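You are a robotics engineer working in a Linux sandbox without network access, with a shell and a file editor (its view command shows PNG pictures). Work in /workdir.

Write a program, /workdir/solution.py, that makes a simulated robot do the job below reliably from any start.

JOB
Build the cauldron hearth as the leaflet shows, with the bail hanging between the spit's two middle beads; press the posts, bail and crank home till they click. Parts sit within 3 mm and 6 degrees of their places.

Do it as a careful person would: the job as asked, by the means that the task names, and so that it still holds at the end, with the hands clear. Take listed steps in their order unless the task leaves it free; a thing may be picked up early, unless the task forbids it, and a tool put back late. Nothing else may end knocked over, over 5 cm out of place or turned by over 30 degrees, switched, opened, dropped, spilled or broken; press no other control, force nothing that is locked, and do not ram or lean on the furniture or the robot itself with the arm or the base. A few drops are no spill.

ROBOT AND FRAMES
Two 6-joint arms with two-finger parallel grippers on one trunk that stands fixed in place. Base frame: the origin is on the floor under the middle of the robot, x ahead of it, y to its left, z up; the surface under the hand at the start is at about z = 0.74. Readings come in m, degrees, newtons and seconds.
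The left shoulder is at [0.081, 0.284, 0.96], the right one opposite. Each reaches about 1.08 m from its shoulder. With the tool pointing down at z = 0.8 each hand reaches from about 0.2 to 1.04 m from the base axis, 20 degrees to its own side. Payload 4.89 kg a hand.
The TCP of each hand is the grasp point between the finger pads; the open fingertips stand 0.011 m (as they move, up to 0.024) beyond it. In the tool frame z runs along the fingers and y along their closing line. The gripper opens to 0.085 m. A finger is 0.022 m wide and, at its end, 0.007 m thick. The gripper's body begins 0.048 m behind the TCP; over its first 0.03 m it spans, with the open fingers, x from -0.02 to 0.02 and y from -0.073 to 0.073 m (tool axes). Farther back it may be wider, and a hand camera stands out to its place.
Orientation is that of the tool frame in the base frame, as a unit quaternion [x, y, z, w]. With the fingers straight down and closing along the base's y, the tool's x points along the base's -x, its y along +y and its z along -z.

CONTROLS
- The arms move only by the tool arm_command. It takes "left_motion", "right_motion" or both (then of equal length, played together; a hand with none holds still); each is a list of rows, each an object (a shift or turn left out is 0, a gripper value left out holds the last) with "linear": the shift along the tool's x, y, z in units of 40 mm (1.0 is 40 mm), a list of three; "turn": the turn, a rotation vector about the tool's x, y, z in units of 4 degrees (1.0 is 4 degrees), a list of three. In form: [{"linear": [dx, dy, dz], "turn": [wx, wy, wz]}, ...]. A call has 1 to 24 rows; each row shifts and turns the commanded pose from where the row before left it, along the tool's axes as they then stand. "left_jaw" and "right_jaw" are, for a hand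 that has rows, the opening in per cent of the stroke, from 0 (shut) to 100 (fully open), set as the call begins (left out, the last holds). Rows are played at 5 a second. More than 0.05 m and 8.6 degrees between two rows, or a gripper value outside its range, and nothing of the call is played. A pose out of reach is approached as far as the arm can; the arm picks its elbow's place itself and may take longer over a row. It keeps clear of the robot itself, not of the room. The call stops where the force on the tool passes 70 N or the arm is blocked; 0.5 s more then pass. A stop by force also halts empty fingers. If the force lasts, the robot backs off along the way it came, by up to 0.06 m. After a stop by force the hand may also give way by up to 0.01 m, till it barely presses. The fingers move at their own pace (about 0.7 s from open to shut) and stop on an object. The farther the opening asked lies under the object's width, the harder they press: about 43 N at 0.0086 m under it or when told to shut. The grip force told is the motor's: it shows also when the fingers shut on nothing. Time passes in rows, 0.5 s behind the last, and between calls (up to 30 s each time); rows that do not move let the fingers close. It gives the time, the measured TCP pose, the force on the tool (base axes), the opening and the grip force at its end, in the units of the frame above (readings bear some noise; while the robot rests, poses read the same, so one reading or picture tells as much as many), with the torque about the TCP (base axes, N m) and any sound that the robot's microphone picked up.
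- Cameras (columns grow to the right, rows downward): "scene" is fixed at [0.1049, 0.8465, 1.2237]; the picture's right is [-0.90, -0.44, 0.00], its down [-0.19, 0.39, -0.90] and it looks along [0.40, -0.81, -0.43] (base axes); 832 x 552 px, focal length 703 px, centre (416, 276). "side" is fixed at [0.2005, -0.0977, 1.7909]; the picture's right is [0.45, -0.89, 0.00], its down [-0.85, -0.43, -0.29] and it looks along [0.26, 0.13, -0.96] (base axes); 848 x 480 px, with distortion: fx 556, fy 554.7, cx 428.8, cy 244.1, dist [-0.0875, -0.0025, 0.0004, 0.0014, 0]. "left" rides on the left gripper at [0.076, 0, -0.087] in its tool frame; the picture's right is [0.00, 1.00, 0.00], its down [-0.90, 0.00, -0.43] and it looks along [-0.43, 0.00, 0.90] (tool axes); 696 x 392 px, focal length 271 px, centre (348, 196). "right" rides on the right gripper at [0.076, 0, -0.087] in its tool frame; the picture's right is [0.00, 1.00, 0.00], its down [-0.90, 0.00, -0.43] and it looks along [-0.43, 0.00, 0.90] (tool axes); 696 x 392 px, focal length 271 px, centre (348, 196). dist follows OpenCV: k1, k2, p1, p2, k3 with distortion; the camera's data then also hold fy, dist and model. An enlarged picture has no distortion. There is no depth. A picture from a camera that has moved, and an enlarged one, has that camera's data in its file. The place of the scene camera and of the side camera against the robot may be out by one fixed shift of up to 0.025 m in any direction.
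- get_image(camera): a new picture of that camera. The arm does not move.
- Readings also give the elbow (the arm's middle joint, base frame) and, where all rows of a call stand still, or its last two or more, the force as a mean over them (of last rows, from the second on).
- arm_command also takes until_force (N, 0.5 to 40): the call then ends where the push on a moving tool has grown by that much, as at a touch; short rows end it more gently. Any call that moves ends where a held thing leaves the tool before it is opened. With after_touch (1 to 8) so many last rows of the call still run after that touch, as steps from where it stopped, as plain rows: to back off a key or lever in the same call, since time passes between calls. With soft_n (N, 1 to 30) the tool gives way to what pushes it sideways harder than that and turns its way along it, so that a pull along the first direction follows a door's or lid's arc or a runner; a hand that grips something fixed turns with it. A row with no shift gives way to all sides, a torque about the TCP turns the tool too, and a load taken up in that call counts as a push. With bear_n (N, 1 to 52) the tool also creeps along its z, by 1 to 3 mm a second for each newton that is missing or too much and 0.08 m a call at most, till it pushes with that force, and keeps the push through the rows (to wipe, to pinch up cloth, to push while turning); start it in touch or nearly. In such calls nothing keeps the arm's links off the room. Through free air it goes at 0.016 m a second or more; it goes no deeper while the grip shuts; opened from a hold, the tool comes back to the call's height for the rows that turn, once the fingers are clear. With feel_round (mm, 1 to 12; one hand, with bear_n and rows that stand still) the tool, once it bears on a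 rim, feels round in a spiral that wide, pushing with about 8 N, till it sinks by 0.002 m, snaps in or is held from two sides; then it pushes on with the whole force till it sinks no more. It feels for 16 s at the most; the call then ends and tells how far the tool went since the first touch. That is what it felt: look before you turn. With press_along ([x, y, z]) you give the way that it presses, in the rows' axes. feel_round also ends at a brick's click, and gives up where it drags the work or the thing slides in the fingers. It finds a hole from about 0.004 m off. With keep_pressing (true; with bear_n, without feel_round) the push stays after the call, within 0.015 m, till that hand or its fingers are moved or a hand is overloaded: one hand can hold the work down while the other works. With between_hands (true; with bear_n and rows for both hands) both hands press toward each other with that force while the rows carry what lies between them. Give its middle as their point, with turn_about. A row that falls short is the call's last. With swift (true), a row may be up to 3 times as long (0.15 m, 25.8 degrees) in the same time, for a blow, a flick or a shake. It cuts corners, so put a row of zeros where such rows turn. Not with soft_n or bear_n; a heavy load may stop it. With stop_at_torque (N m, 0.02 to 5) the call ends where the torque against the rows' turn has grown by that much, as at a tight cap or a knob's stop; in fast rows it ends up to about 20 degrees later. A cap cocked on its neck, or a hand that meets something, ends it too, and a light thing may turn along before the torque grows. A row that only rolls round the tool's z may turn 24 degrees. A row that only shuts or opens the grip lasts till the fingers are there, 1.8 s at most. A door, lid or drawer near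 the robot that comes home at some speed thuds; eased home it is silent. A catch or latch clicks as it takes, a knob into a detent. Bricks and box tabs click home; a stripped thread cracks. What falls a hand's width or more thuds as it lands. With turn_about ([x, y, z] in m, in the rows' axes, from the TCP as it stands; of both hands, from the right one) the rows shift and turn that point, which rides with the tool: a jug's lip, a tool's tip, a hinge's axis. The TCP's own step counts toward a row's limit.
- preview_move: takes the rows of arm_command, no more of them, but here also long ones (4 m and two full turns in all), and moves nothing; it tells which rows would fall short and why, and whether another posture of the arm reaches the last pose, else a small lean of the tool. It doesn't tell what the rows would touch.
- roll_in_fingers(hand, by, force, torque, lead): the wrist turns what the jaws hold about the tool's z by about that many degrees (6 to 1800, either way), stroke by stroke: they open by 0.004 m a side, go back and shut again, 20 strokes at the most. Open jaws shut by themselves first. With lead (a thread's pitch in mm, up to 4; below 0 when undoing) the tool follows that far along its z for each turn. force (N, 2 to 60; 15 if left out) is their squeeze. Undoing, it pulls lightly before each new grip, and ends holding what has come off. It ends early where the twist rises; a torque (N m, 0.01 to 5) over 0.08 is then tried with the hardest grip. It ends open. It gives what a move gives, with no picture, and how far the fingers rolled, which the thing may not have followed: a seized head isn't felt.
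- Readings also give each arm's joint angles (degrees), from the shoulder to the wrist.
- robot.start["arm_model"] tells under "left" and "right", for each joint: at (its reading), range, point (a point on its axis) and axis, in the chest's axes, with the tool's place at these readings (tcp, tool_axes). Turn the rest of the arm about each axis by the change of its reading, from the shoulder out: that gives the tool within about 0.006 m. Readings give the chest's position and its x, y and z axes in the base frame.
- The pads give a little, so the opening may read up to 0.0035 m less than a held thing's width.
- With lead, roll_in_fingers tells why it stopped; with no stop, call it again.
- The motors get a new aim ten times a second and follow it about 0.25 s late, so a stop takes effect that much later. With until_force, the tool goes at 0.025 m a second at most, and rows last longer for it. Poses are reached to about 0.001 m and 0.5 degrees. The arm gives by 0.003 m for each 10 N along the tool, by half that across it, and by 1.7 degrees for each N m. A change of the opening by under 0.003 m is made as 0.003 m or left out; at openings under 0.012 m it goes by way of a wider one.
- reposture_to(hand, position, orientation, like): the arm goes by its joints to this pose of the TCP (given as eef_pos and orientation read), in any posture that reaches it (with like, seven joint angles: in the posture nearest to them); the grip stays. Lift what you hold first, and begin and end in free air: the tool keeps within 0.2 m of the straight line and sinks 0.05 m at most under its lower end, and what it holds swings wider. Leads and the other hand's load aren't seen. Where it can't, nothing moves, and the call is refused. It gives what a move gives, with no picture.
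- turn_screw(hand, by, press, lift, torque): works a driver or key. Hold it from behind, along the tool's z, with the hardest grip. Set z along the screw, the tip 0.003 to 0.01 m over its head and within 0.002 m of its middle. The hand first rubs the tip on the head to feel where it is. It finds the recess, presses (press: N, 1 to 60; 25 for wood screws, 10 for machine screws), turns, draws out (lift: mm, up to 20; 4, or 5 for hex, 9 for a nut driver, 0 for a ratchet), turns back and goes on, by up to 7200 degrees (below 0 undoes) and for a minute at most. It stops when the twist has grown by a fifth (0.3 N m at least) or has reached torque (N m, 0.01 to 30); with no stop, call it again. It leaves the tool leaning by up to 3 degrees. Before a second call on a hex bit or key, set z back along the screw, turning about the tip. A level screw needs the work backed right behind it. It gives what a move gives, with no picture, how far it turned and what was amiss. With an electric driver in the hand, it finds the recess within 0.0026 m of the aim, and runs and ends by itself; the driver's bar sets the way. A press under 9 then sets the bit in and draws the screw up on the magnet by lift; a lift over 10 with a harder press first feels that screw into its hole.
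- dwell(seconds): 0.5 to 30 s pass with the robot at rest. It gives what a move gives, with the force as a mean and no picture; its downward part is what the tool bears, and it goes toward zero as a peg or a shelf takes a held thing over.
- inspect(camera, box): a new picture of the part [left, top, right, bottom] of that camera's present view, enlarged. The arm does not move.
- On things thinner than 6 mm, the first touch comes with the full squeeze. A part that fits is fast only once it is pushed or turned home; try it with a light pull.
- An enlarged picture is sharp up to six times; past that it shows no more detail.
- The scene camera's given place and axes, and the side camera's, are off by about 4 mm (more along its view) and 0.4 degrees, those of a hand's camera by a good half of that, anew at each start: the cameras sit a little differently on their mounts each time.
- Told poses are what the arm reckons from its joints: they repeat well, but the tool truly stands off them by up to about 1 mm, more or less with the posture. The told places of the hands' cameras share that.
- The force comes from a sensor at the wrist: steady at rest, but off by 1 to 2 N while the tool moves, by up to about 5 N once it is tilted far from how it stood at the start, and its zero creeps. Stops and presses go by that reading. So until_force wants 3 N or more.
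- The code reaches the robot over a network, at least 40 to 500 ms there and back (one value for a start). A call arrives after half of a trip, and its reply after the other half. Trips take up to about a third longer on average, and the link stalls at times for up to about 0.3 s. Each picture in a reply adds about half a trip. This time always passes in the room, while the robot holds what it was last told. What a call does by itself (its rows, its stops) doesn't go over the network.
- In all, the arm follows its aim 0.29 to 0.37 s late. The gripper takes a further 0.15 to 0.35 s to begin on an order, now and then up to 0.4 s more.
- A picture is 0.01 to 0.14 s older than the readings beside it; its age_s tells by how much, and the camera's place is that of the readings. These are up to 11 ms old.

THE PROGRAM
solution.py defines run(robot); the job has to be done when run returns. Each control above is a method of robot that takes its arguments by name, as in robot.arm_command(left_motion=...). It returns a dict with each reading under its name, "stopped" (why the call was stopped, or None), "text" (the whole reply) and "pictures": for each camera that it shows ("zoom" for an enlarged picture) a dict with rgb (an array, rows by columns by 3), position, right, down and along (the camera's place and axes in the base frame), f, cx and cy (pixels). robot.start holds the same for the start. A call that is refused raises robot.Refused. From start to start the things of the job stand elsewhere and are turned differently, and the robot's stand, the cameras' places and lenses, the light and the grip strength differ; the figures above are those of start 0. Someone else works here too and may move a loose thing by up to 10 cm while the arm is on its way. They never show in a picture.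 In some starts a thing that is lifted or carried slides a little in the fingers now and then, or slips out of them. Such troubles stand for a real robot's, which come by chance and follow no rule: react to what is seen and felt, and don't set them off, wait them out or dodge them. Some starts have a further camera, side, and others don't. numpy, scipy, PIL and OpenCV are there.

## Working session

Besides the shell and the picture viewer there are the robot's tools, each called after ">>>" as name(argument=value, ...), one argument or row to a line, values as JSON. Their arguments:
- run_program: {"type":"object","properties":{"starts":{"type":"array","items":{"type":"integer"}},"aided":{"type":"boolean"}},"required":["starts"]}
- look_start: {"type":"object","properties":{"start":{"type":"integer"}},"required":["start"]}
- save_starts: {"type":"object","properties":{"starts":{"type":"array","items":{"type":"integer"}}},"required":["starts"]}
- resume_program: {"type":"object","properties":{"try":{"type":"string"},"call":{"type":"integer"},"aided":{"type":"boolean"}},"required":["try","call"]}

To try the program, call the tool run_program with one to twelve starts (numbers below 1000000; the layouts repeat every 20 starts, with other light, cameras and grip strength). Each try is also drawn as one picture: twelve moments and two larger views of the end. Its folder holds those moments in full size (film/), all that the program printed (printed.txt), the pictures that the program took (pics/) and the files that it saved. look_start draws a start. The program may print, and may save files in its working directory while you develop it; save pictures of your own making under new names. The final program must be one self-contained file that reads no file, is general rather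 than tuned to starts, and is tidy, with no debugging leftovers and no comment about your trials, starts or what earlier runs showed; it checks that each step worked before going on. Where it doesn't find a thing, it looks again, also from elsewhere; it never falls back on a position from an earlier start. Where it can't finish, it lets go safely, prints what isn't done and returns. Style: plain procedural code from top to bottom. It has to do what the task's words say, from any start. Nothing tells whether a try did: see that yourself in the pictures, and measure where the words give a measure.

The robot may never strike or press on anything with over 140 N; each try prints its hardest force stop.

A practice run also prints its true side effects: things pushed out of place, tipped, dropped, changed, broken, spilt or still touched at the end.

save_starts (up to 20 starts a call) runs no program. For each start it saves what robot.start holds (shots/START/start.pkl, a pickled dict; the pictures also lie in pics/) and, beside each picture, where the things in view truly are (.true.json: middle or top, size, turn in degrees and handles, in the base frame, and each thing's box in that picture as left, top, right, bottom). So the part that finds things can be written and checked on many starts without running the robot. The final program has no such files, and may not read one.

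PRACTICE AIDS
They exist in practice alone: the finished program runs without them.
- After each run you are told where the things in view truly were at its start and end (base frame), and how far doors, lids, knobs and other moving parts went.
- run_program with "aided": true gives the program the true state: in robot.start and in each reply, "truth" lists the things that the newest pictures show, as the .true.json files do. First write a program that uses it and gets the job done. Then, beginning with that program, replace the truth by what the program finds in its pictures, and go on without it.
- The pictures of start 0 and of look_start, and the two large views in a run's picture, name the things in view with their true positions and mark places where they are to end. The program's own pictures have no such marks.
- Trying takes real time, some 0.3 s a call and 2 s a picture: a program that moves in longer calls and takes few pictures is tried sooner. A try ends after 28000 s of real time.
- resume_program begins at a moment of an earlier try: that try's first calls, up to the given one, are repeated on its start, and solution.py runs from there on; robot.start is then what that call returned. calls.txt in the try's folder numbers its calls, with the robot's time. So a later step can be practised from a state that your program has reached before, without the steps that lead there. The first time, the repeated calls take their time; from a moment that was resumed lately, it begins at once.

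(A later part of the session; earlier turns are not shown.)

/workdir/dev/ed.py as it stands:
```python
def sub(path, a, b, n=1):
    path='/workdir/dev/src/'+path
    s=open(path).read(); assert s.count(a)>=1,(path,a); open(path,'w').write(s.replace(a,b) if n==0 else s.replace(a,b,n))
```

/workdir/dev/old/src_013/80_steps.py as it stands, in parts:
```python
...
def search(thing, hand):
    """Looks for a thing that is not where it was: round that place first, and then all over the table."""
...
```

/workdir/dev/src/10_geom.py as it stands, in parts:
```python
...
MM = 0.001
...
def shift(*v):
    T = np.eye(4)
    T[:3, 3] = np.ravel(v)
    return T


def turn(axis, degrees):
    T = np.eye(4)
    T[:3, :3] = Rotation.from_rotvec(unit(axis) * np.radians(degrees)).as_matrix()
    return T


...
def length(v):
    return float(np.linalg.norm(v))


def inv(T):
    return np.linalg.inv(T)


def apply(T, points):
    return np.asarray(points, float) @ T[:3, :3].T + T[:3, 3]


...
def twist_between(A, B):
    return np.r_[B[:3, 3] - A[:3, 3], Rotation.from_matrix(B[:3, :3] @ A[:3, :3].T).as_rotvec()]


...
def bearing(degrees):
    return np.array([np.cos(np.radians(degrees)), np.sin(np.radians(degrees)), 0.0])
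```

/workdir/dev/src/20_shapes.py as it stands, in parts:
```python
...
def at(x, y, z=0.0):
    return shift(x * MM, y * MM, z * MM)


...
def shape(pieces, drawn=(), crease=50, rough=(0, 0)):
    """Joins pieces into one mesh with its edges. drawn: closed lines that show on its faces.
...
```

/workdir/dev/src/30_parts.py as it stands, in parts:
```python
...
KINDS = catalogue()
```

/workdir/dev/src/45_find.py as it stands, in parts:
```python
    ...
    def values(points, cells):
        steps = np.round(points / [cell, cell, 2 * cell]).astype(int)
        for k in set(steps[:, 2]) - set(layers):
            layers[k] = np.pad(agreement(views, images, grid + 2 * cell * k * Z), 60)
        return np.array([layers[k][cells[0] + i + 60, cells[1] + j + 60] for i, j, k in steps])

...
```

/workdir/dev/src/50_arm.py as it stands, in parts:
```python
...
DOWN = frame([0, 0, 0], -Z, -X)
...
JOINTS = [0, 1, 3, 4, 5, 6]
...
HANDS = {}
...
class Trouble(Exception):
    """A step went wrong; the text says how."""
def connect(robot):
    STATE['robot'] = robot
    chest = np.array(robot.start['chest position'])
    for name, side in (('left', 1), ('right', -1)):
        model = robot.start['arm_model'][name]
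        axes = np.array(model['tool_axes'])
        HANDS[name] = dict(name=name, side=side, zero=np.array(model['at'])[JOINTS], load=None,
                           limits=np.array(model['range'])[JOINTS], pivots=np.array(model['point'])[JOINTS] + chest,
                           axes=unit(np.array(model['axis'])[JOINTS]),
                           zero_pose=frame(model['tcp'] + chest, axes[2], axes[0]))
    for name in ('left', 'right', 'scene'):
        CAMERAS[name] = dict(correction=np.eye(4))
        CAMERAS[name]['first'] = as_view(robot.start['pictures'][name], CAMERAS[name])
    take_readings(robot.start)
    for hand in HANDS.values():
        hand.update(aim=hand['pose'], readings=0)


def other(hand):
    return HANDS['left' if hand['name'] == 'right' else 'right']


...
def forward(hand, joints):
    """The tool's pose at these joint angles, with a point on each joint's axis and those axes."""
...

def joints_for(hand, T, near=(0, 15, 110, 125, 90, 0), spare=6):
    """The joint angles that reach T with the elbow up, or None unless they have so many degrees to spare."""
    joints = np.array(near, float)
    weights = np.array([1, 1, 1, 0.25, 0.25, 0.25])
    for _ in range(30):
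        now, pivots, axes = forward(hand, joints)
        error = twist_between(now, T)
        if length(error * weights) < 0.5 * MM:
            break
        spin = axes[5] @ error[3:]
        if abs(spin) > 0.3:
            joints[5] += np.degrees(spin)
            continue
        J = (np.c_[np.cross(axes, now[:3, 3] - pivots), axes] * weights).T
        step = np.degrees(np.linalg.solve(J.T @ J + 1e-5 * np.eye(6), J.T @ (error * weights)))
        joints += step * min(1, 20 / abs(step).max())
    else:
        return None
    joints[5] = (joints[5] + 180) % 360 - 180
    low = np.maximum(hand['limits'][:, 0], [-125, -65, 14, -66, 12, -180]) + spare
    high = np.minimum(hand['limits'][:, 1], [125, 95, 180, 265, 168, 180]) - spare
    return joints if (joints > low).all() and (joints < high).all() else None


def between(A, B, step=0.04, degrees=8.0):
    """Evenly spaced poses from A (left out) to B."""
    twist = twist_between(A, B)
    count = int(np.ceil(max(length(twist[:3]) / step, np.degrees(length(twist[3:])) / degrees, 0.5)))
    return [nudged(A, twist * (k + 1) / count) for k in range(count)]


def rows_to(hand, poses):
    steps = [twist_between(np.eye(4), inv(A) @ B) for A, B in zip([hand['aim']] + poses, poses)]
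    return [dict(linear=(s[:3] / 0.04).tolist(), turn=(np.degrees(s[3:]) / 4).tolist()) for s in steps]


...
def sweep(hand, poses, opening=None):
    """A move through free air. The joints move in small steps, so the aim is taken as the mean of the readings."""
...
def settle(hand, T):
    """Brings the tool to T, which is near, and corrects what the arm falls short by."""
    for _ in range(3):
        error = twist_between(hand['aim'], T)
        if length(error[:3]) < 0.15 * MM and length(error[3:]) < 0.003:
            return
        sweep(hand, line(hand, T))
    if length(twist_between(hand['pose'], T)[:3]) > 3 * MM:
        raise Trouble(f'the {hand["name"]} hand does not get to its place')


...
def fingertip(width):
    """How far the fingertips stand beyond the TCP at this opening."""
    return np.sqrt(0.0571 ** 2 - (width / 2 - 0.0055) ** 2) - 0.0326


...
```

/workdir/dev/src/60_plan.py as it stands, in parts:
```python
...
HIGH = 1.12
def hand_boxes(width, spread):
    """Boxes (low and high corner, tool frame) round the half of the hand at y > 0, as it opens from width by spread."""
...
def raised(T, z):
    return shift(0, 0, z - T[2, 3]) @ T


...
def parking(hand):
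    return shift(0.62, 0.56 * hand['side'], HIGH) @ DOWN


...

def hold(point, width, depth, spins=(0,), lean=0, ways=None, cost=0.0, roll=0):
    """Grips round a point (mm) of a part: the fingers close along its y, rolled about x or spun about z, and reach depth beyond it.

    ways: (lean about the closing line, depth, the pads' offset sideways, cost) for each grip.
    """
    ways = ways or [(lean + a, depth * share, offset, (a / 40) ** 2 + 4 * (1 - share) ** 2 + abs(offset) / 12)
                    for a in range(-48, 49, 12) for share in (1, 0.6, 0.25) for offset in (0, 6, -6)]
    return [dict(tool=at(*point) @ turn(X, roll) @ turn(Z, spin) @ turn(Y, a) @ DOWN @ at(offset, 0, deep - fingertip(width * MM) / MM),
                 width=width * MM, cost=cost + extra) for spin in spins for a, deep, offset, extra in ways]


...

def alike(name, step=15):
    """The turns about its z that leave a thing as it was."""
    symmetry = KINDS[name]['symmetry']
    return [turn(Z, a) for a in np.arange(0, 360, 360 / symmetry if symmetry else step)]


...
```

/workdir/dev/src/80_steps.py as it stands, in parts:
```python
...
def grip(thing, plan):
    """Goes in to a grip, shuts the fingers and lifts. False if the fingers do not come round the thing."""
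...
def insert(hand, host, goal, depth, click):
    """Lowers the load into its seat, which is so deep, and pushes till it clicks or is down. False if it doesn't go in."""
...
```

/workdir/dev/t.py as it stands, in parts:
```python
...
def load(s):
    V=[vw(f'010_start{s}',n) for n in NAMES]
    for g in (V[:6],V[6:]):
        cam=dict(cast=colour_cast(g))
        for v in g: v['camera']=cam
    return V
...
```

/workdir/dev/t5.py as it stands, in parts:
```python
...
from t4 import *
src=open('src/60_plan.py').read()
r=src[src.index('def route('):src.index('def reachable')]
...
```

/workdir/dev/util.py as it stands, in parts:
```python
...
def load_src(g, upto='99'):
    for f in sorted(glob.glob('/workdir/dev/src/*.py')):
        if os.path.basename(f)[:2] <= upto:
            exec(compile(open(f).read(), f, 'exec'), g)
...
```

```bash
cd /workdir; cp -r dev/src dev/old/src_022; cat > dev/e12.py <<'E'
def run(robot):
    connect(robot)
    for hand in HANDS.values():
        sweep(hand, between(hand['pose'], raised(hand['pose'], HIGH)) + between(raised(hand['pose'], HIGH), parking(hand)))
    rng = np.random.default_rng(int(HANDS['left']['zero'][0] * 10) % 1000)
    out = []
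    for name, hand in HANDS.items():
        n = 0
        while n < 90:
            p = [rng.uniform(0.17, 0.42), rng.uniform(-0.42, 0.42), rng.uniform(0.76, 0.9)]
            T = shift(p) @ turn(bearing(rng.uniform(0, 360)), rng.uniform(0, 62)) @ turn(Z, rng.uniform(0, 360)) @ DOWN
            j = joints_for(hand, T)
            if j is None: continue
            n += 1
            start = hand['joints']
            arc = [raised(forward(hand, start + (j - start) * s)[0], HIGH - 0.1 * s) for s in np.linspace(0.1, 1, 10)] + between(raised(T, HIGH - 0.1), T, 0.04)
            r = robot.preview_move(**{name + '_motion': rows_to(hand, arc)})
            out.append(dict(hand=name, T=T, j=j, n=len(arc), text=r['text'], keys=list(r), piv=forward(hand, j)[1], other=forward(other(hand), other(hand)['joints'])[1]))
    pickle.dump(out, open('prev.pkl', 'wb'))
    print(out[0]['keys'], out[0]['text'][:300])
E
cd dev; ./mk e12.py
```

```text
1927 ../solution.py
```

>>> run_program(
  starts=[14,13],
)

```text
start 14: the program ran to its end; ended at 25 s after 182 calls; force stops 0; side effects: none; picture: runs/023_start14/film.png
truly, at the start (base frame, m): hearth base middle [0.442, 0.017, 0.757], turned -91.0 degrees; fire light middle [0.281, 0.335, 0.762], turned 0.0 degrees; hearth stone middle [0.27, 0.243, 0.753], turned 175.0 degrees; hearth stone middle [0.393, 0.351, 0.753], turned 153.0 degrees; hearth stone middle [0.606, 0.256, 0.753], turned 69.0 degrees; hearth stone middle [0.266, 0.207, 0.753], turned 10.0 degrees; hearth stone middle [0.264, 0.417, 0.747], turned -59.0 degrees; small pumpkin middle [0.439, 0.372, 0.758], turned 10.0 degrees; small pumpkin middle [0.416, 0.198, 0.758], turned 40.0 degrees; toy broom middle [0.521, 0.241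, 0.792], turned -91.0 degrees; headstone middle [0.522, 0.306, 0.771], turned -91.0 degrees; lugged cauldron middle [0.395, -0.166, 0.769], turned -59.0 degrees; potion plug middle [0.319, -0.249, 0.77], turned -80.0 degrees; beaded spit middle [0.307, 0.008, 0.762], turned 179.0 degrees; big spit gear middle [0.279, -0.188, 0.751], turned -158.0 degrees; little spit gear middle [0.441, -0.251, 0.751], turned 71.0 degrees
truly, at the end (base frame, m): hearth base middle [0.442, 0.017, 0.757], turned -91.0 degrees; fire light middle [0.281, 0.335, 0.762], turned 0.0 degrees; hearth stone middle [0.27, 0.243, 0.753], turned 175.0 degrees; hearth stone middle [0.393, 0.351, 0.753], turned 153.0 degrees; hearth stone middle [0.606, 0.256, 0.753], turned 69.0 degrees; hearth stone middle [0.266, 0.207, 0.753], turned 10.0 degrees; hearth stone middle [0.264, 0.417, 0.747], turned -59.0 degrees; small pumpkin middle [0.439, 0.372, 0.758], turned 10.0 degrees; small pumpkin middle [0.416, 0.198, 0.758], turned 40.0 degrees; toy broom middle [0.521, 0.241, 0.792], turned -91.0 degrees; headstone middle [0.522, 0.306, 0.771], turned -91.0 degrees; lugged cauldron middle [0.395, -0.166, 0.769], turned -59.0 degrees; potion plug middle [0.319, -0.249, 0.77], turned -80.0 degrees; beaded spit middle [0.307, 0.008, 0.762], turned 179.0 degrees; big spit gear middle [0.279, -0.188, 0.751], turned -158.0 degrees; little spit gear middle [0.441, -0.251, 0.751], turned 71.0 degrees
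['stopped', 'text', 'every row is in reach', 'pictures'] every row is in reach

start 13: the program ran to its end; ended at 23 s after 182 calls; force stops 0; side effects: none; picture: runs/023_start13/film.png
truly, at the start (base frame, m): hearth base middle [0.43, -0.007, 0.757], turned -90.0 degrees; fire light middle [0.33, 0.283, 0.762], turned 86.0 degrees; hearth stone middle [0.252, 0.347, 0.753], turned -70.0 degrees; hearth stone middle [0.243, 0.122, 0.753], turned 164.0 degrees; hearth stone middle [0.256, 0.207, 0.753], turned 164.0 degrees; hearth stone middle [0.44, 0.176, 0.753], turned 160.0 degrees; hearth stone middle [0.265, 0.28, 0.753], turned 132.0 degrees; small pumpkin middle [0.452, 0.325, 0.758], turned 5.0 degrees; small pumpkin middle [0.391, 0.306, 0.758], turned -60.0 degrees; toy broom middle [0.505, 0.218, 0.792], turned -90.0 degrees; headstone middle [0.505, 0.283, 0.771], turned -90.0 degrees; lugged cauldron middle [0.374, -0.19, 0.769], turned 165.0 degrees; potion plug middle [0.402, -0.403, 0.764], turned -35.0 degrees; beaded spit middle [0.295, -0.019, 0.762], turned 180.0 degrees; big spit gear middle [0.401, -0.329, 0.751], turned 157.0 degrees; little spit gear middle [0.244, -0.076, 0.751], turned -70.0 degrees
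truly, at the end (base frame, m): hearth base middle [0.43, -0.007, 0.757], turned -90.0 degrees; fire light middle [0.33, 0.283, 0.762], turned 86.0 degrees; hearth stone middle [0.252, 0.347, 0.753], turned -70.0 degrees; hearth stone middle [0.243, 0.122, 0.753], turned 164.0 degrees; hearth stone middle [0.256, 0.207, 0.753], turned 164.0 degrees; hearth stone middle [0.44, 0.176, 0.753], turned 160.0 degrees; hearth stone middle [0.265, 0.28, 0.753], turned 132.0 degrees; small pumpkin middle [0.452, 0.325, 0.758], turned 5.0 degrees; small pumpkin middle [0.391, 0.306, 0.758], turned -60.0 degrees; toy broom middle [0.505, 0.218, 0.792], turned -90.0 degrees; headstone middle [0.505, 0.283, 0.771], turned -90.0 degrees; lugged cauldron middle [0.374, -0.19, 0.769], turned 165.0 degrees; potion plug middle [0.402, -0.403, 0.764], turned -35.0 degrees; beaded spit middle [0.295, -0.019, 0.762], turned 180.0 degrees; big spit gear middle [0.401, -0.329, 0.751], turned 157.0 degrees; little spit gear middle [0.244, -0.076, 0.751], turned -70.0 degrees
['stopped', 'text', 'left hand would fall short', 'pictures'] left hand would fall short: row 10 (row 10: the arm would meet the other arm; short by 0.011 m and 2.0 degrees; another posture of the arm reaches the last pose)
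```

```bash
cd /workdir; cat > /tmp/b.py <<'E'
import pickle,re,numpy as np,collections
np.set_printoptions(precision=3,suppress=True,linewidth=200)
R=sum([pickle.load(open(f'runs/023_start{s}/prev.pkl','rb')) for s in (13,14)],[])
def seg(a,b,c,d):
    P=np.linspace(a,b,12)[:,None]; Q=np.linspace(c,d,12)[None]; return np.linalg.norm(P-Q,axis=2).min()
C=collections.Counter(); rows=[]
for r in R:
    why=re.findall(r'\(row \d+: ([^;]*);',r['text']); w=why[0] if why else 'ok'; C[w]+=1
    p,o,T=r['piv'],r['other'],r['T']
    d=min(seg(a,b,o[0],o[1]) for a,b in ((p[3],p[4]),(p[4],p[5]),(p[5],T[:3,3]-0.1*T[:3,2])))
    d2=min(seg(a,b,o[1],o[2]) for a,b in ((p[3],p[4]),(p[4],p[5]),(p[5],T[:3,3]-0.1*T[:3,2])))
    rows.append((w,d,d2,r))
print(C); print(R[0]['other'], R[0]['hand'])
for w,d,d2,r in sorted(rows,key=lambda x:(x[0],x[1])):
    if w!='ok': print(w[-22:],round(d,3),round(d2,3),r['hand'][0],r['T'][:3,3],r['T'][:3,2],r['j'].round(),re.findall(r'short: ([^(]*)',r['text']),r['n'])
print(sorted((round(d,3),round(d2,3)) for w,d,d2,r in rows if w=='ok')[:14])
E
python3 /tmp/b.py | sed 's/np.float64//g' | cut -c1-200 | head -70
```

```text
Counter({'ok': 285, 'the arm would meet the other arm': 57, "the arm would meet the robot's body": 12, 'joint 3 at its end (1 is at the shoulder)': 6})
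[[ 0.06  -0.42   0.96 ]
 [ 0.124 -0.298  0.96 ]
 [ 0.125 -0.446  1.379]
 [ 0.473 -0.627  1.361]
 [ 0.531 -0.514  1.361]
 [ 0.62  -0.56   1.262]] left
(1 is at the shoulder) 0.148 0.106 r [0.379 0.358 0.837] [ 0.48  -0.371 -0.795] [ 68.  69.  31.  88. 126.  12.] ['row 10, 11, 12, 13, 14, 15 '] 15
(1 is at the shoulder) 0.177 0.173 r [0.28  0.18  0.898] [-0.172 -0.819 -0.548] [ 63.  64.  31.  39. 103. 167.] ['row 10 '] 14
(1 is at the shoulder) 0.209 0.209 r [0.226 0.397 0.878] [-0.817  0.046 -0.575] [57. 71. 23. 59. 45. 25.] ['row 9, 10, 11 '] 14
(1 is at the shoulder) 0.213 0.204 r [0.313 0.276 0.862] [-0.222 -0.432 -0.874] [  60.   61.   36.   68.   91. -106.] ['row 10 '] 14
(1 is at the shoulder) 0.226 0.215 r [0.341 0.342 0.764] [-0.189 -0.252 -0.949] [60. 69. 33. 84. 88. 42.] ['row 9, 10, 11 '] 17
(1 is at the shoulder) 0.27 0.251 r [0.359 0.344 0.855] [-0.268 -0.202 -0.942] [ 57.  68.  23.  73.  83. -48.] ['row 9, 10, 11, 12 '] 15
uld meet the other arm 0.012 0.048 l [ 0.173 -0.323  0.859] [ 0.521  0.226 -0.823] [ 81.  50.  63. 103. 123. 131.] ['row 9, 10, 11, 12, 13, 14, 15 '] 15
uld meet the other arm 0.013 0.044 r [0.207 0.383 0.875] [ 0.704  0.246 -0.666] [ 81.  51.  76. 155. 131. 101.] ['row 9, 10, 11, 12, 13, 14 '] 14
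uld meet the other arm 0.018 0.018 l [ 0.18  -0.377  0.775] [ 0.12  -0.157 -0.98 ] [  73.   52.   74.  136.   94. -122.] ['row 9, 10, 11, 12, 13, 14, 15, 16, 17 '] 17
uld meet the other arm 0.021 0.008 r [0.206 0.227 0.831] [ 0.353 -0.612 -0.707] [  76.   54.   59.   77.  119. -155.] ['row 9, 10, 11, 12, 13, 14, 15 '] 15
uld meet the other arm 0.025 0.025 l [ 0.176 -0.28   0.795] [ 0.281  0.083 -0.956] [ 76.  44.  83. 127. 107. -46.] ['row 9, 10, 11, 12, 13, 14, 15, 16 '] 16
uld meet the other arm 0.025 0.037 r [0.173 0.312 0.773] [ 0.5   -0.538 -0.678] [ 82.  69.  39.  74. 125. 112.] ['row 9, 10, 11, 12, 13, 14, 15, 16, 17 '] 17
uld meet the other arm 0.029 0.012 r [0.282 0.405 0.815] [ 0.56   0.048 -0.827] [ 74.  59.  59. 132. 122. -69.] ['row 10, 11, 12, 13, 14, 15, 16 '] 16
uld meet the other arm 0.065 0.065 r [0.203 0.304 0.781] [ 0.023 -0.062 -0.998] [ 69.  48.  76. 121.  92. 153.] ['row 10, 11, 12, 13, 14, 15, 16 '] 16
uld meet the other arm 0.068 0.034 l [ 0.188 -0.286  0.876] [ 0.076  0.48  -0.874] [ 73.  54.  47.  75. 102. -64.] ['row 9, 10, 11, 12, 13, 14 '] 14
uld meet the other arm 0.073 0.06 l [ 0.245 -0.241  0.854] [ 0.326  0.44  -0.837] [ 72.  47.  67.  93. 116.  90.] ['row 9, 10, 11, 12, 13, 14, 15 '] 15
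uld meet the other arm 0.08 0.08 l [ 0.357 -0.41   0.787] [ 0.508 -0.208 -0.836] [ 68.  61.  63. 149. 113. 162.] ['row 10, 11, 12, 13, 14, 15, 16 '] 16
uld meet the other arm 0.085 0.085 l [ 0.276 -0.376  0.821] [ 0.59  -0.571 -0.571] [ 72.  56.  87. 195. 113.   1.] ['row 10, 11, 12, 13, 14, 15 '] 15
uld meet the other arm 0.086 0.086 r [0.189 0.379 0.845] [-0.003  0.855 -0.519] [ 65.  52.  97. 205.  69.  43.] ['row 10, 11, 12, 13, 14, 15 '] 15
uld meet the other arm 0.087 0.087 r [0.204 0.167 0.855] [ 0.185 -0.459 -0.869] [ 71.  38.  82.  96. 109. 168.] ['row 9, 10, 11, 12, 13, 14, 15 '] 15
uld meet the other arm 0.088 0.059 r [0.222 0.252 0.872] [ 0.113 -0.581 -0.806] [ 71.  55.  48.  70. 107. -21.] ['row 9, 10, 11, 12, 13, 14 '] 14
uld meet the other arm 0.093 0.084 r [0.264 0.346 0.792] [ 0.145 -0.052 -0.988] [ 68.  53.  65. 119.  99. 121.] ['row 10, 11, 12, 13, 14, 15, 16 '] 16
uld meet the other arm 0.102 0.102 r [0.178 0.221 0.86 ] [ 0.215  0.203 -0.955] [  71.   28.  106.  149.   98. -160.] ['row 10, 11, 12, 13, 14 '] 14
uld meet the other arm 0.105 0.012 r [0.23  0.378 0.885] [ 0.428 -0.349 -0.834] [  77.   65.   28.   77.  120. -114.] ['row 9, 10, 11, 12, 13, 14 '] 14
uld meet the other arm 0.111 0.033 l [ 0.228 -0.354  0.848] [ 0.19   0.344 -0.92 ] [ 73.  61.  38.  83. 106. 116.] ['row 9, 10, 11, 12, 13, 14, 15 '] 15
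uld meet the other arm 0.111 0.111 r [0.243 0.124 0.868] [ 0.614 -0.476 -0.629] [ 75.  36.  92. 102. 136.  39.] ['row 10, 11, 12, 13, 14 '] 14
uld meet the other arm 0.112 0.094 l [ 0.253 -0.35   0.882] [ 0.206 -0.249 -0.946] [ 68.  41.  80. 139.  96. 115.] ['row 10, 11, 12, 13, 14 '] 14
uld meet the other arm 0.113 0.1 l [ 0.223 -0.417  0.88 ] [-0.069 -0.514 -0.855] [ 65.  46.  77. 150.  74. 124.] ['row 10, 11, 12, 13, 14 '] 14
uld meet the other arm 0.114 0.031 r [0.189 0.406 0.863] [ 0.023 -0.181 -0.983] [  73.   63.   32.   86.   94. -136.] ['row 9, 10, 11, 12, 13, 14 '] 14
uld meet the other arm 0.114 0.114 l [ 0.246 -0.274  0.857] [ 0.611 -0.598 -0.518] [ 72.  46. 108. 210. 113. 165.] ['row 10, 11, 12, 13, 14, 15 '] 15
uld meet the other arm 0.116 0.116 l [ 0.185 -0.2    0.771] [ 0.703  0.325 -0.633] [  83.   49.   87.  116.  138. -146.] ['row 9, 10, 11, 12, 13, 14, 15, 16, 17 '] 17
uld meet the other arm 0.116 0.116 l [ 0.194 -0.157  0.806] [ 0.635  0.267 -0.725] [  80.   39.   99.  126.  132. -115.] ['row 10, 11, 12, 13, 14, 15, 16 '] 16
uld meet the other arm 0.12 0.12 l [ 0.244 -0.208  0.89 ] [ 0.552 -0.111 -0.826] [ 72.  30. 104. 152. 120.  64.] ['row 11, 12, 13, 14 '] 14
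uld meet the other arm 0.121 0.121 r [0.216 0.283 0.875] [-0.269 -0.303 -0.914] [  65.   50.   55.   82.   84. -149.] ['row 10, 11, 12, 13, 14 '] 14
uld meet the other arm 0.123 0.123 r [0.179 0.325 0.864] [-0.644  0.318 -0.696] [ 57.  43.  82. 118.  45. 100.] ['row 10, 11, 12, 13, 14 '] 14
uld meet the other arm 0.126 0.126 l [ 0.258 -0.3    0.769] [-0.039  0.005 -0.999] [ 64.  49.  77. 124.  88. 145.] ['row 10, 11, 12, 13, 14, 15, 16, 17 '] 17
uld meet the other arm 0.129 0.129 r [0.172 0.284 0.883] [-0.777 -0.294 -0.556] [ 60.  60.  41.  52.  59. -54.] ['row 10, 11, 12, 13, 14 '] 14
uld meet the other arm 0.133 0.125 l [ 0.304 -0.226  0.761] [ 0.098  0.685 -0.722] [ 66.  65.  45.  72. 112. 159.] ['row 10, 11, 12, 13, 16, 17 '] 17
uld meet the other arm 0.135 0.135 l [ 0.282 -0.323  0.841] [ 0.136 -0.259 -0.956] [ 64.  42.  85. 144.  90. -24.] ['row 10, 11, 12, 13, 14, 15 '] 15
uld meet the other arm 0.136 0.136 r [0.246 0.253 0.81 ] [-0.082 -0.092 -0.992] [  63.   42.   81.  116.   88. -146.] ['row 10, 11, 12, 13 '] 16
uld meet the other arm 0.138 0.138 r [0.181 0.25  0.859] [-0.348  0.526 -0.776] [ 56.  32. 109. 158.  54. 148.] ['row 10, 11, 12, 13, 14, 15 '] 15
uld meet the other arm 0.139 0.139 l [ 0.19  -0.194  0.883] [-0.037 -0.145 -0.989] [ 64.  24. 104. 134.  84.  81.] ['row 11, 12, 13, 14 '] 14
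uld meet the other arm 0.14 0.14 r [0.265 0.234 0.822] [ 0.062 -0.11  -0.992] [ 63.  39.  85. 120.  96. -91.] ['row 10, 11 '] 15
uld meet the other arm 0.143 0.143 r [0.194 0.163 0.795] [-0.192 -0.236 -0.953] [ 63.  36.  93. 112.  86. 167.] ['row 10, 16 '] 16
uld meet the other arm 0.143 0.143 l [ 0.28  -0.215  0.804] [ 0.732 -0.24  -0.638] [ 72.  46. 107. 189. 129. -50.] ['row 11, 12, 13, 14, 15, 16 '] 16
uld meet the other arm 0.145 0.145 l [ 0.334 -0.308  0.824] [ 0.323 -0.183 -0.929] [ 63.  45.  84. 147. 102. -54.] ['row 10 '] 15
uld meet the other arm 0.146 0.102 r [0.299 0.283 0.871] [ 0.239 -0.386 -0.891] [ 68.  52.  54.  89. 112. -11.] ['row 10, 11, 12, 13, 14 '] 14
uld meet the other arm 0.147 0.147 r [0.267 0.319 0.869] [ 0.038  0.626 -0.779] [ 59.  38. 100. 174.  73. -17.] ['row 10, 11, 12, 13, 14 '] 14
uld meet the other arm 0.149 0.149 r [0.183 0.354 0.857] [-0.766  0.125 -0.63 ] [ 58.  54.  59.  88.  44. 122.] ['row 10, 11, 12, 13, 14, 15 '] 15
uld meet the other arm 0.158 0.158 r [0.241 0.284 0.805] [-0.308 -0.148 -0.94 ] [ 61.  50.  67. 100.  79. 128.] ['row 10, 11, 12, 13, 14, 15, 16 '] 16
uld meet the other arm 0.16 0.16 r [0.194 0.161 0.834] [ 0.442  0.173 -0.88 ] [ 73.  28. 116. 163. 112. 128.] ['row 11, 12, 13, 14, 15 '] 15
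uld meet the other arm 0.167 0.167 l [ 0.18  -0.031  0.873] [ 0.053  0.75  -0.66 ] [ 68.  33.  91.  77. 109. 165.] ['row 10, 11, 12, 13, 14 '] 14
uld meet the other arm 0.168 0.159 r [0.31  0.267 0.765] [-0.049 -0.441 -0.896] [63. 60. 51. 87. 99. 38.] ['row 10, 11 '] 17
uld meet the other arm 0.17 0.17 l [ 0.289 -0.41   0.796] [ 0.137 -0.832 -0.538] [ 61.  61.  86. 202.  73.  79.] ['row 11, 12, 13, 14, 15, 16 '] 16
uld meet the other arm 0.171 0.138 r [0.332 0.339 0.881] [ 0.253 -0.002 -0.967] [ 65.  47.  64. 118. 103. 113.] ['row 10, 11 '] 14
uld meet the other arm 0.171 0.171 r [0.382 0.115 0.766] [ 0.506 -0.503 -0.701] [  62.   47.   90.  121.  133. -133.] ['row 16, 17 '] 17
uld meet the other arm 0.173 0.171 r [0.192 0.368 0.783] [-0.597 -0.147 -0.788] [ 63.  67.  38.  78.  62. -65.] ['row 10, 11, 12, 13, 14, 15, 16 '] 16
uld meet the other arm 0.175 0.175 l [ 0.185 -0.155  0.805] [ 0.135 -0.187 -0.973] [ 66.  28. 117. 158.  93. 167.] ['row 14, 15, 16 '] 16
uld meet the other arm 0.176 0.176 r [0.193 0.195 0.884] [-0.837 -0.213 -0.504] [ 53.  48.  66.  61.  57. -17.] ['row 10, 11, 12, 13, 14 '] 14
uld meet the other arm 0.186 0.153 r [0.342 0.397 0.823] [ 0.087 -0.047 -0.995] [ 64.  62.  41. 103.  96. -56.] ['row 10 '] 15
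uld meet the other arm 0.187 0.185 r [0.378 0.128 0.895] [ 0.611 -0.442 -0.657] [ 64.  36.  90. 115. 138. -85.] ['row 14 '] 14
uld meet the other arm 0.188 0.182 l [ 0.353 -0.286  0.86 ] [ 0.242 -0.059 -0.969] [  61.   42.   79.  131.  101. -124.] ['row 10 '] 14
uld meet the other arm 0.202 0.202 l [ 0.251 -0.335  0.815] [-0.576  0.148 -0.804] [ 58.  63.  42.  76.  66. -44.] ['row 11, 12, 13, 14, 15, 16 '] 16
```

```bash
cd /workdir; cat >> /tmp/b.py <<'E'
print('----')
for w,d,d2,r in rows:
    if 'body' in w: print(round(d,3),r['hand'][0],r['T'][:3,3],r['T'][:3,2],r['j'].round(),re.findall(r'short: ([^(]*)',r['text'])[0][-16:],r['n'],r['piv'][3:].round(2).tolist())
for lim in (48,52,55,58,61): print(lim, sum(r['j'][0]>lim for w,_,_,r in rows if w=='ok'), sum(r['j'][0]<=lim for w,_,_,r in rows if 'other' in w or 'joint' in w))
for lim in (.17,.19,.21,.23): print(lim, sum(d2<lim for w,_,d2,r in rows if w=='ok'), sum(d2>=lim for w,_,d2,r in rows if 'other' in w or 'joint' in w))
E
python3 /tmp/b.py | sed 's/np.float64//g' | cut -c1-220 | awk '/----/{f=1} f'
```

```text
----
0.369 l [0.194 0.03  0.774] [ 0.358 -0.268 -0.895] [ 58.  27. 151. 202.  99. -65.] row 16, 17  17 [[0.17, 0.24, 0.95], [0.06, 0.17, 0.95], [0.14, 0.07, 0.9]]
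0.692 l [0.272 0.403 0.894] [-0.023 -0.112 -0.993] [-41. -45. 152. 102.  86. -88.] row 13, 14  14 [[0.12, 0.46, 1.14], [0.2, 0.37, 1.14], [0.28, 0.42, 1.04]]
0.185 l [ 0.233 -0.089  0.768] [ 0.465  0.31  -0.829] [ 71.  36. 109. 135. 123. -35.] row 17  17 [[0.21, -0.03, 0.99], [0.09, -0.07, 0.99], [0.17, -0.13, 0.89]]
0.456 l [0.255 0.269 0.808] [ 0.403  0.739 -0.54 ] [ 51.  17. 147. 134. 141.  92.] row 16  16 [[0.2, 0.24, 0.99], [0.1, 0.16, 0.99], [0.2, 0.16, 0.88]]
0.695 l [0.18  0.328 0.853] [-0.592 -0.585 -0.555] [-41.  -9. 151.  86.  87.  69.]  12, 13, 14, 15  15 [[0.2, 0.53, 1.07], [0.28, 0.43, 1.07], [0.26, 0.41, 0.93]]
0.219 r [0.181 0.085 0.859] [ 0.822  0.011 -0.569] [ 84.  30. 123. 163. 145.  23.]  12, 13, 14, 15  15 [[0.1, -0.03, 0.98], [-0.03, -0.02, 0.98], [0.06, 0.08, 0.94]]
0.253 l [0.198 0.066 0.791] [-0.059  0.756 -0.652] [  60.   32.  109.   94.  109. -158.] row 15, 16  16 [[0.29, 0.01, 1.02], [0.18, -0.06, 1.02], [0.21, -0.04, 0.88]]
0.42 l [0.171 0.146 0.796] [ 0.072  0.184 -0.98 ] [ 50.   2. 149. 145. 100. -65.] row 16  16 [[0.19, 0.26, 1.04], [0.09, 0.18, 1.04], [0.16, 0.12, 0.94]]
0.198 l [ 0.183 -0.182  0.777] [-0.397 -0.282 -0.873] [ 54.  34. 111. 145.  61.  99.] row 17  17 [[0.32, 0.04, 0.99], [0.22, -0.03, 0.99], [0.24, -0.14, 0.9]]
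0.602 l [0.176 0.253 0.876] [-0.79  -0.366 -0.492] [-11.  -2. 142.  81.  78. -89.]  11, 12, 13, 14  14 [[0.29, 0.46, 1.08], [0.32, 0.33, 1.08], [0.29, 0.3, 0.95]]
0.801 r [ 0.25  -0.397  0.779] [-0.426  0.762 -0.487] [-53.  20. 143. 103.  83.  15.]  14, 15, 16, 17  17 [[0.22, -0.62, 0.98], [0.32, -0.54, 0.98], [0.31, -0.51, 0.85]]
0.685 r [ 0.248 -0.325  0.89 ] [-0.177  0.48  -0.859] [-41. -38. 151.  85.  76.  13.]  11, 12, 13, 14  14 [[0.14, -0.48, 1.14], [0.22, -0.38, 1.14], [0.27, -0.39, 1.01]]
48 105 0
52 73 0
55 51 1
58 37 6
61 20 13
0.17 5 12
0.19 17 5
0.21 30 2
0.23 41 1
```

```bash
cd /workdir; python3 - <<'E'
s=open('dev/e12.py').read()
s=s.replace("n < 90","n < 450").replace("rng.uniform(0.17, 0.42), rng.uniform(-0.42, 0.42), rng.uniform(0.76, 0.9)","rng.uniform(0.16, 0.33), rng.uniform(-0.15, 0.48) * hand['side'], rng.uniform(0.75, 0.9)").replace("if j is None: continue","if j is None or j[0] > 57: continue")
open('dev/e12.py','w').write(s)
E
cd dev; ./mk e12.py
```

```text
1927 ../solution.py
```

>>> run_program(
  starts=[14,13],
)

```text
start 14: the program ran to its end; ended at 99 s after 902 calls; force stops 0; side effects: none; picture: runs/024_start14/film.png
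truly, at the start (base frame, m): hearth base middle [0.442, 0.017, 0.757], turned -91.0 degrees; fire light middle [0.281, 0.335, 0.762], turned 0.0 degrees; hearth stone middle [0.27, 0.243, 0.753], turned 175.0 degrees; hearth stone middle [0.393, 0.351, 0.753], turned 153.0 degrees; hearth stone middle [0.606, 0.256, 0.753], turned 69.0 degrees; hearth stone middle [0.266, 0.207, 0.753], turned 10.0 degrees; hearth stone middle [0.264, 0.417, 0.747], turned -59.0 degrees; small pumpkin middle [0.439, 0.372, 0.758], turned 10.0 degrees; small pumpkin middle [0.416, 0.198, 0.758], turned 40.0 degrees; toy broom middle [0.521, 0.241, 0.792], turned -91.0 degrees; headstone middle [0.522, 0.306, 0.771], turned -91.0 degrees; lugged cauldron middle [0.395, -0.166, 0.769], turned -59.0 degrees; potion plug middle [0.319, -0.249, 0.77], turned -80.0 degrees; beaded spit middle [0.307, 0.008, 0.762], turned 179.0 degrees; big spit gear middle [0.279, -0.188, 0.751], turned -158.0 degrees; little spit gear middle [0.441, -0.251, 0.751], turned 71.0 degrees
truly, at the end (base frame, m): hearth base middle [0.442, 0.017, 0.757], turned -91.0 degrees; fire light middle [0.281, 0.335, 0.762], turned 0.0 degrees; hearth stone middle [0.27, 0.243, 0.753], turned 175.0 degrees; hearth stone middle [0.393, 0.351, 0.753], turned 153.0 degrees; hearth stone middle [0.606, 0.256, 0.753], turned 69.0 degrees; hearth stone middle [0.266, 0.207, 0.753], turned 10.0 degrees; hearth stone middle [0.264, 0.417, 0.747], turned -59.0 degrees; small pumpkin middle [0.439, 0.372, 0.758], turned 10.0 degrees; small pumpkin middle [0.416, 0.198, 0.758], turned 40.0 degrees; toy broom middle [0.521, 0.241, 0.792], turned -91.0 degrees; headstone middle [0.522, 0.306, 0.771], turned -91.0 degrees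; lugged cauldron middle [0.395, -0.166, 0.769], turned -59.0 degrees; potion plug middle [0.319, -0.249, 0.77], turned -80.0 degrees; beaded spit middle [0.307, 0.008, 0.762], turned 179.0 degrees; big spit gear middle [0.279, -0.188, 0.751], turned -158.0 degrees; little spit gear middle [0.441, -0.251, 0.751], turned 71.0 degrees
['stopped', 'text', 'every row is in reach', 'pictures'] every row is in reach

start 13: the program ran to its end; ended at 91 s after 902 calls; force stops 0; side effects: none; picture: runs/024_start13/film.png
truly, at the start (base frame, m): hearth base middle [0.43, -0.007, 0.757], turned -90.0 degrees; fire light middle [0.33, 0.283, 0.762], turned 86.0 degrees; hearth stone middle [0.252, 0.347, 0.753], turned -70.0 degrees; hearth stone middle [0.243, 0.122, 0.753], turned 164.0 degrees; hearth stone middle [0.256, 0.207, 0.753], turned 164.0 degrees; hearth stone middle [0.44, 0.176, 0.753], turned 160.0 degrees; hearth stone middle [0.265, 0.28, 0.753], turned 132.0 degrees; small pumpkin middle [0.452, 0.325, 0.758], turned 5.0 degrees; small pumpkin middle [0.391, 0.306, 0.758], turned -60.0 degrees; toy broom middle [0.505, 0.218, 0.792], turned -90.0 degrees; headstone middle [0.505, 0.283, 0.771], turned -90.0 degrees; lugged cauldron middle [0.374, -0.19, 0.769], turned 165.0 degrees; potion plug middle [0.402, -0.403, 0.764], turned -35.0 degrees; beaded spit middle [0.295, -0.019, 0.762], turned 180.0 degrees; big spit gear middle [0.401, -0.329, 0.751], turned 157.0 degrees; little spit gear middle [0.244, -0.076, 0.751], turned -70.0 degrees
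truly, at the end (base frame, m): hearth base middle [0.43, -0.007, 0.757], turned -90.0 degrees; fire light middle [0.33, 0.283, 0.762], turned 86.0 degrees; hearth stone middle [0.252, 0.347, 0.753], turned -70.0 degrees; hearth stone middle [0.243, 0.122, 0.753], turned 164.0 degrees; hearth stone middle [0.256, 0.207, 0.753], turned 164.0 degrees; hearth stone middle [0.44, 0.176, 0.753], turned 160.0 degrees; hearth stone middle [0.265, 0.28, 0.753], turned 132.0 degrees; small pumpkin middle [0.452, 0.325, 0.758], turned 5.0 degrees; small pumpkin middle [0.391, 0.306, 0.758], turned -60.0 degrees; toy broom middle [0.505, 0.218, 0.792], turned -90.0 degrees; headstone middle [0.505, 0.283, 0.771], turned -90.0 degrees; lugged cauldron middle [0.374, -0.19, 0.769], turned 165.0 degrees; potion plug middle [0.402, -0.403, 0.764], turned -35.0 degrees; beaded spit middle [0.295, -0.019, 0.762], turned 180.0 degrees; big spit gear middle [0.401, -0.329, 0.751], turned 157.0 degrees; little spit gear middle [0.244, -0.076, 0.751], turned -70.0 degrees
['stopped', 'text', 'every row is in reach', 'pictures'] every row is in reach
```

```bash
cd /workdir; cat > /tmp/b.py <<'E'
import pickle,re,numpy as np,collections
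np.set_printoptions(precision=3,suppress=True,linewidth=200)
R=sum([pickle.load(open(f'runs/024_start{s}/prev.pkl','rb')) for s in (13,14)],[])
F=[];B=[];K=[]
for r in R:
    m=re.search(r'short: row ([\d, ]*)\(row \d+: ([^;]*);',r['text'])
    bad=bool(m) and r['n'] in map(int,m.group(1).split(','))
    p,T=r['piv'],r['T']; side=1 if r['hand']=='left' else -1
    pts=np.array([[0,0,0],[0,0,-.08],[0,0,-.14],[.085,0,-.1]])@T[:3,:3].T+T[:3,3]
    pts=np.r_[pts,p[3:]]
    arm=np.linspace(p[1],p[2],30); col=np.linspace(p[0],p[0]-[0,0,.2],20); sh=np.linspace(p[0],p[1],10)
    d=lambda P,S:np.linalg.norm(P[:,None]-S[None],axis=2).min(1)
    stand=np.hypot(np.maximum(pts[:,0]-0.10,0),np.maximum(pts[:,2]-0.80,0))
    F.append(np.r_[d(pts,arm),d(pts,np.r_[col,sh]),stand,pts[:,0],d(pts,r['other'][:2])]); B.append(bad); K.append(m.group(2)[-8:] if bad else '')
F=np.array(F);B=np.array(B);K=np.array(K); print(collections.Counter(K))
names=[a+b for a in ('arm','col','stand','x','oth') for b in ('_tcp','_80','_140','_cam','_p3','_p4','_p5')]
left=np.ones(len(B),bool)
for it in range(9):
    best=(-9,)
    for k in range(F.shape[1]):
        for t in np.unique(F[left&B,k]):
            s=left&(F[:,k]<=t); g=(s&B).sum()-0.5*(s&~B).sum()
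            if g>best[0]: best=(g,k,t,(s&B).sum(),(s&~B).sum())
    print(names[best[1]],round(best[2],3),best[3:],collections.Counter(K[left&B&(F[:,best[1]]<=best[2])])); left&=F[:,best[1]]>best[2]
    if not (left&B).any(): break
print((left&B).sum(),(left&~B).sum())
E
python3 /tmp/b.py | sed 's/np.float64//g;s/np.int64//g;s/np.str_//g' | cut -c1-220
```

```text
Counter({(''): 1580, ("t's body"): 220})
col_80 0.176 ((96), (19)) Counter({("t's body"): 96})
stand_80 0.131 ((76), (30)) Counter({("t's body"): 76})
stand_p4 0.078 ((7), (0)) Counter({("t's body"): 7})
col_tcp 0.155 ((9), (10)) Counter({("t's body"): 9})
stand_tcp 0.072 ((2), (0)) Counter({("t's body"): 2})
stand_cam 0.062 ((1), (1)) Counter({("t's body"): 1})
oth_p4 0.236 ((1), (1)) Counter({("t's body"): 1})
x_p3 0.122 ((1), (2)) Counter({("t's body"): 1})
arm_tcp 0.164 ((1), (3)) Counter({("t's body"): 1})
26 1514
```

```bash
cd /workdir/dev; cat > /tmp/p1.py <<'E'
import sys; sys.path.insert(0,'/workdir/dev')
from ed import sub
# reach limits
sub('50_arm.py','''def joints_for(hand, T, near=(0, 15, 110, 125, 90, 0), spare=6):
    """The joint angles that reach T with the elbow up, or None unless they have so many degrees to spare."""
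''','''def room_by_stand(hand, T, wrist):
    """How much room is left between the robot's own stand and the hand at T, with its wrist."""
    shoulder, back = hand['pivots'][0], apply(T, [0, 0, -0.08])
    over = np.linalg.norm(np.maximum((np.array([back, wrist]) - shoulder - [0.04, 0, -0.16]) * [1, 0, 1], 0), axis=1)
    return min(*(over - [0.11, 0.065]), length((back - shoulder)[:2]) - 0.16)


def joints_for(hand, T, near=(0, 15, 110, 125, 90, 0), spare=6):
    """The joint angles that reach T with the elbow up, or None unless they have so many degrees to spare."""
    if spare and any(length(twist_between(T, P) * [1, 1, 1, 0.1, 0.1, 0.1]) < 0.03 for P in hand['barred']):
        return None
''')
sub('50_arm.py','''    high = np.minimum(hand['limits'][:, 1], [125, 95, 180, 265, 168, 180]) - spare
    return joints if (joints > low).all() and (joints < high).all() else None''','''    high = np.minimum(hand['limits'][:, 1], [62, 95, 180, 265, 168, 180]) - spare
    fits = (joints > low).all() and (joints < high).all() and room_by_stand(hand, T, pivots[4]) > 3 * MM * spare
    return joints if fits else None''')
sub('50_arm.py',"zero=np.array(model['at'])[JOINTS], load=None,","zero=np.array(model['at'])[JOINTS], load=None, barred=[],")
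sub('50_arm.py','''    if length(twist_between(hand['pose'], T)[:3]) > 3 * MM:
        raise Trouble(f'the {hand["name"]} hand does not get to its place')
''','''    check_place(hand, T)


def check_place(hand, T):
    if length(twist_between(hand['pose'], T)[:3]) > 3 * MM:
        hand['barred'].append(T)
        raise Trouble(f'the {hand["name"]} hand does not get to its place')
''')
# grips
s=open('src/60_plan.py').read()
a=s.index('def hold('); b=s.index('def alike(')
s=s[:a]+'''def hold(point, width, depth, spins=(0,), lean=0, swing=48, ways=None, cost=0.0, roll=0):
    """Grips round a point (mm) of a part: the fingers close along its y, rolled about x or spun about z, and reach depth beyond it.

    They lean about the closing line, by up to swing degrees more or less.
    ways: (lean, depth, the pads' offset sideways, cost) for each grip.
    """
    pads = [(depth * share, offset, 4 * (1 - share) ** 2 + abs(offset) / 12) for share in (1, 0.6, 0.25) for offset in (0, 6, -6)]
    pads += [(min(1.5, depth), side * (11 - min(1.5, depth)), 4) for side in (1, -1)]
    ways = ways or [(lean + a, deep, offset, extra + min(abs(a) / 40, 1.3) ** 2)
                    for a in range(-swing, swing + 1, 12) for deep, offset, extra in pads]
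    return [dict(tool=at(*point) @ turn(X, roll) @ turn(Z, spin) @ turn(Y, a) @ DOWN @ at(offset, 0, deep - fingertip(width * MM) / MM),
                 width=width * MM, cost=cost + extra) for spin in spins for a, deep, offset, extra in ways]


def across_crank(side, skew):
    """Grips on the hub and the handle of a crank that lies on this side, its arm sloping down by skew degrees."""
    point = np.array([20.8, 0, 12]) - 12.1 * bearing(side * skew)
    return sum((hold(point, 30.6, 2.2, (side * (90 + skew) + spin,), lean, cost=abs(skew - 10) / 12)
                for spin, lean in ((0, 90), (180, -90))), [])


def fits_round(name, grip):
    """Whether the hand meets the part with nothing but the faces of its pads."""
    local, boxes = apply(inv(grip['tool']), KINDS[name]['cloud'])[:, None], hand_boxes(grip['width'], 8 * MM)
    local[..., 1] = abs(local[..., 1])
    return not ((local > boxes[:, 0] + MM) & (local < boxes[:, 1] - MM)).all(2).any()


GRIPS = {name: [grip for grip in grips if fits_round(name, grip)] for name, grips in {
    'light': hold((0, 0, 10), 35.6, 4, swing=96),
    'stone': hold((0, 0, 7.5), 21.6, 5, swing=144),
    'pumpkin': hold((0, 0, 9.5), 27.2, 5.5, swing=96),
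    'broom': hold((0, 0, 62), 4.8, 12) + hold((0, 0, 62), 4.8, 3, cost=1),
    'headstone': hold((0, 0, 26), 6, 12) + hold((0, 0, 22), 28, 3, (90,), cost=2),
    'post': hold((0, 0, 124), 6, 12) + hold((0, 0, 90), 14.6, 3, (90,), cost=2),
    'cauldron': hold((0, 0, 85), 2.8, 10),
    'plug': hold((0, 0, 40.5), 14, 3.5, (0, 30)) + hold((0, 0, 19), 38.8, 8, (0, 15, 30, 45), swing=96, cost=2),
    'bail': hold((0, 0, 56), 2.8, 10) + hold((0, 0, 22), 66.8, 0.5, (90,), cost=2),
    'spit': hold((0, 0, 93), 3.3, 0, (180,), ways=[(-75, 7, 0, 0), (-90, 7, 0, 1), (-75, 2.5, 0, 2), (-90, 4, 0, 3)]),
    'big gear': hold((0, 0, 3), 10.8, 0, ways=[(34, 0, 11, 0)])
    + hold((0, 0, 1.2), 36.6, 5, lean=96, swing=12, cost=3) + hold((0, 0, 1.2), 36.6, 5, lean=-96, swing=12, cost=3),
    'little gear': hold((0, 0, 3), 10.4, 0, ways=[(34, 0, 11, 0)])
    + hold((0, 0, 1.2), 24.6, 5, lean=84, swing=12, cost=3) + hold((0, 0, 1.2), 24.6, 5, lean=-84, swing=12, cost=3),
    'crank': [grip for side in (1, -1) for skew in (10, 22, -2) for grip in across_crank(side, skew)]
    + [grip for roll in (0, 90, -90) for grip in hold((0, 0, 7), 14, 4, (0, 180), swing=144, cost=3, roll=roll)],
}.items()}


'''+s[b:]
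open('src/60_plan.py','w').write(s)
E
python3 /tmp/p1.py; cat > /tmp/b.py <<'E'
import sys,time; sys.path.insert(0,'/workdir/dev')
from util import *
t=time.time(); load_src(globals()); print(time.time()-t,{k:len(v) for k,v in GRIPS.items()})
for n in ('big gear','little gear','spit','cauldron'): print(n,[ (round(g['width']/MM,1)) for g in GRIPS[n]][:5])
E
python3 /tmp/b.py; ls /tmp/w*.pkl
```

```text
1.9462535381317139 {'light': 187, 'stone': 275, 'pumpkin': 187, 'broom': 198, 'headstone': 198, 'post': 137, 'cauldron': 99, 'plug': 906, 'bail': 198, 'spit': 4, 'big gear': 67, 'little gear': 67, 'crank': 2526}
big gear [10.8, 36.6, 36.6, 36.6, 36.6]
little gear [10.4, 24.6, 24.6, 24.6, 24.6]
spit [3.3, 3.3, 3.3, 3.3]
cauldron [2.8, 2.8, 2.8, 2.8, 2.8]
/tmp/w0.pkl
/tmp/w1.pkl
/tmp/w2.pkl
/tmp/w3.pkl
/tmp/w4.pkl
/tmp/w5.pkl
/tmp/w6.pkl
/tmp/w7.pkl
/tmp/w8.pkl
/tmp/w9.pkl
/tmp/world0.pkl
/tmp/world1.pkl
/tmp/world2.pkl
/tmp/world3.pkl
/tmp/world4.pkl
/tmp/world5.pkl
/tmp/world6.pkl
/tmp/world7.pkl
/tmp/world8.pkl
/tmp/world9.pkl
```

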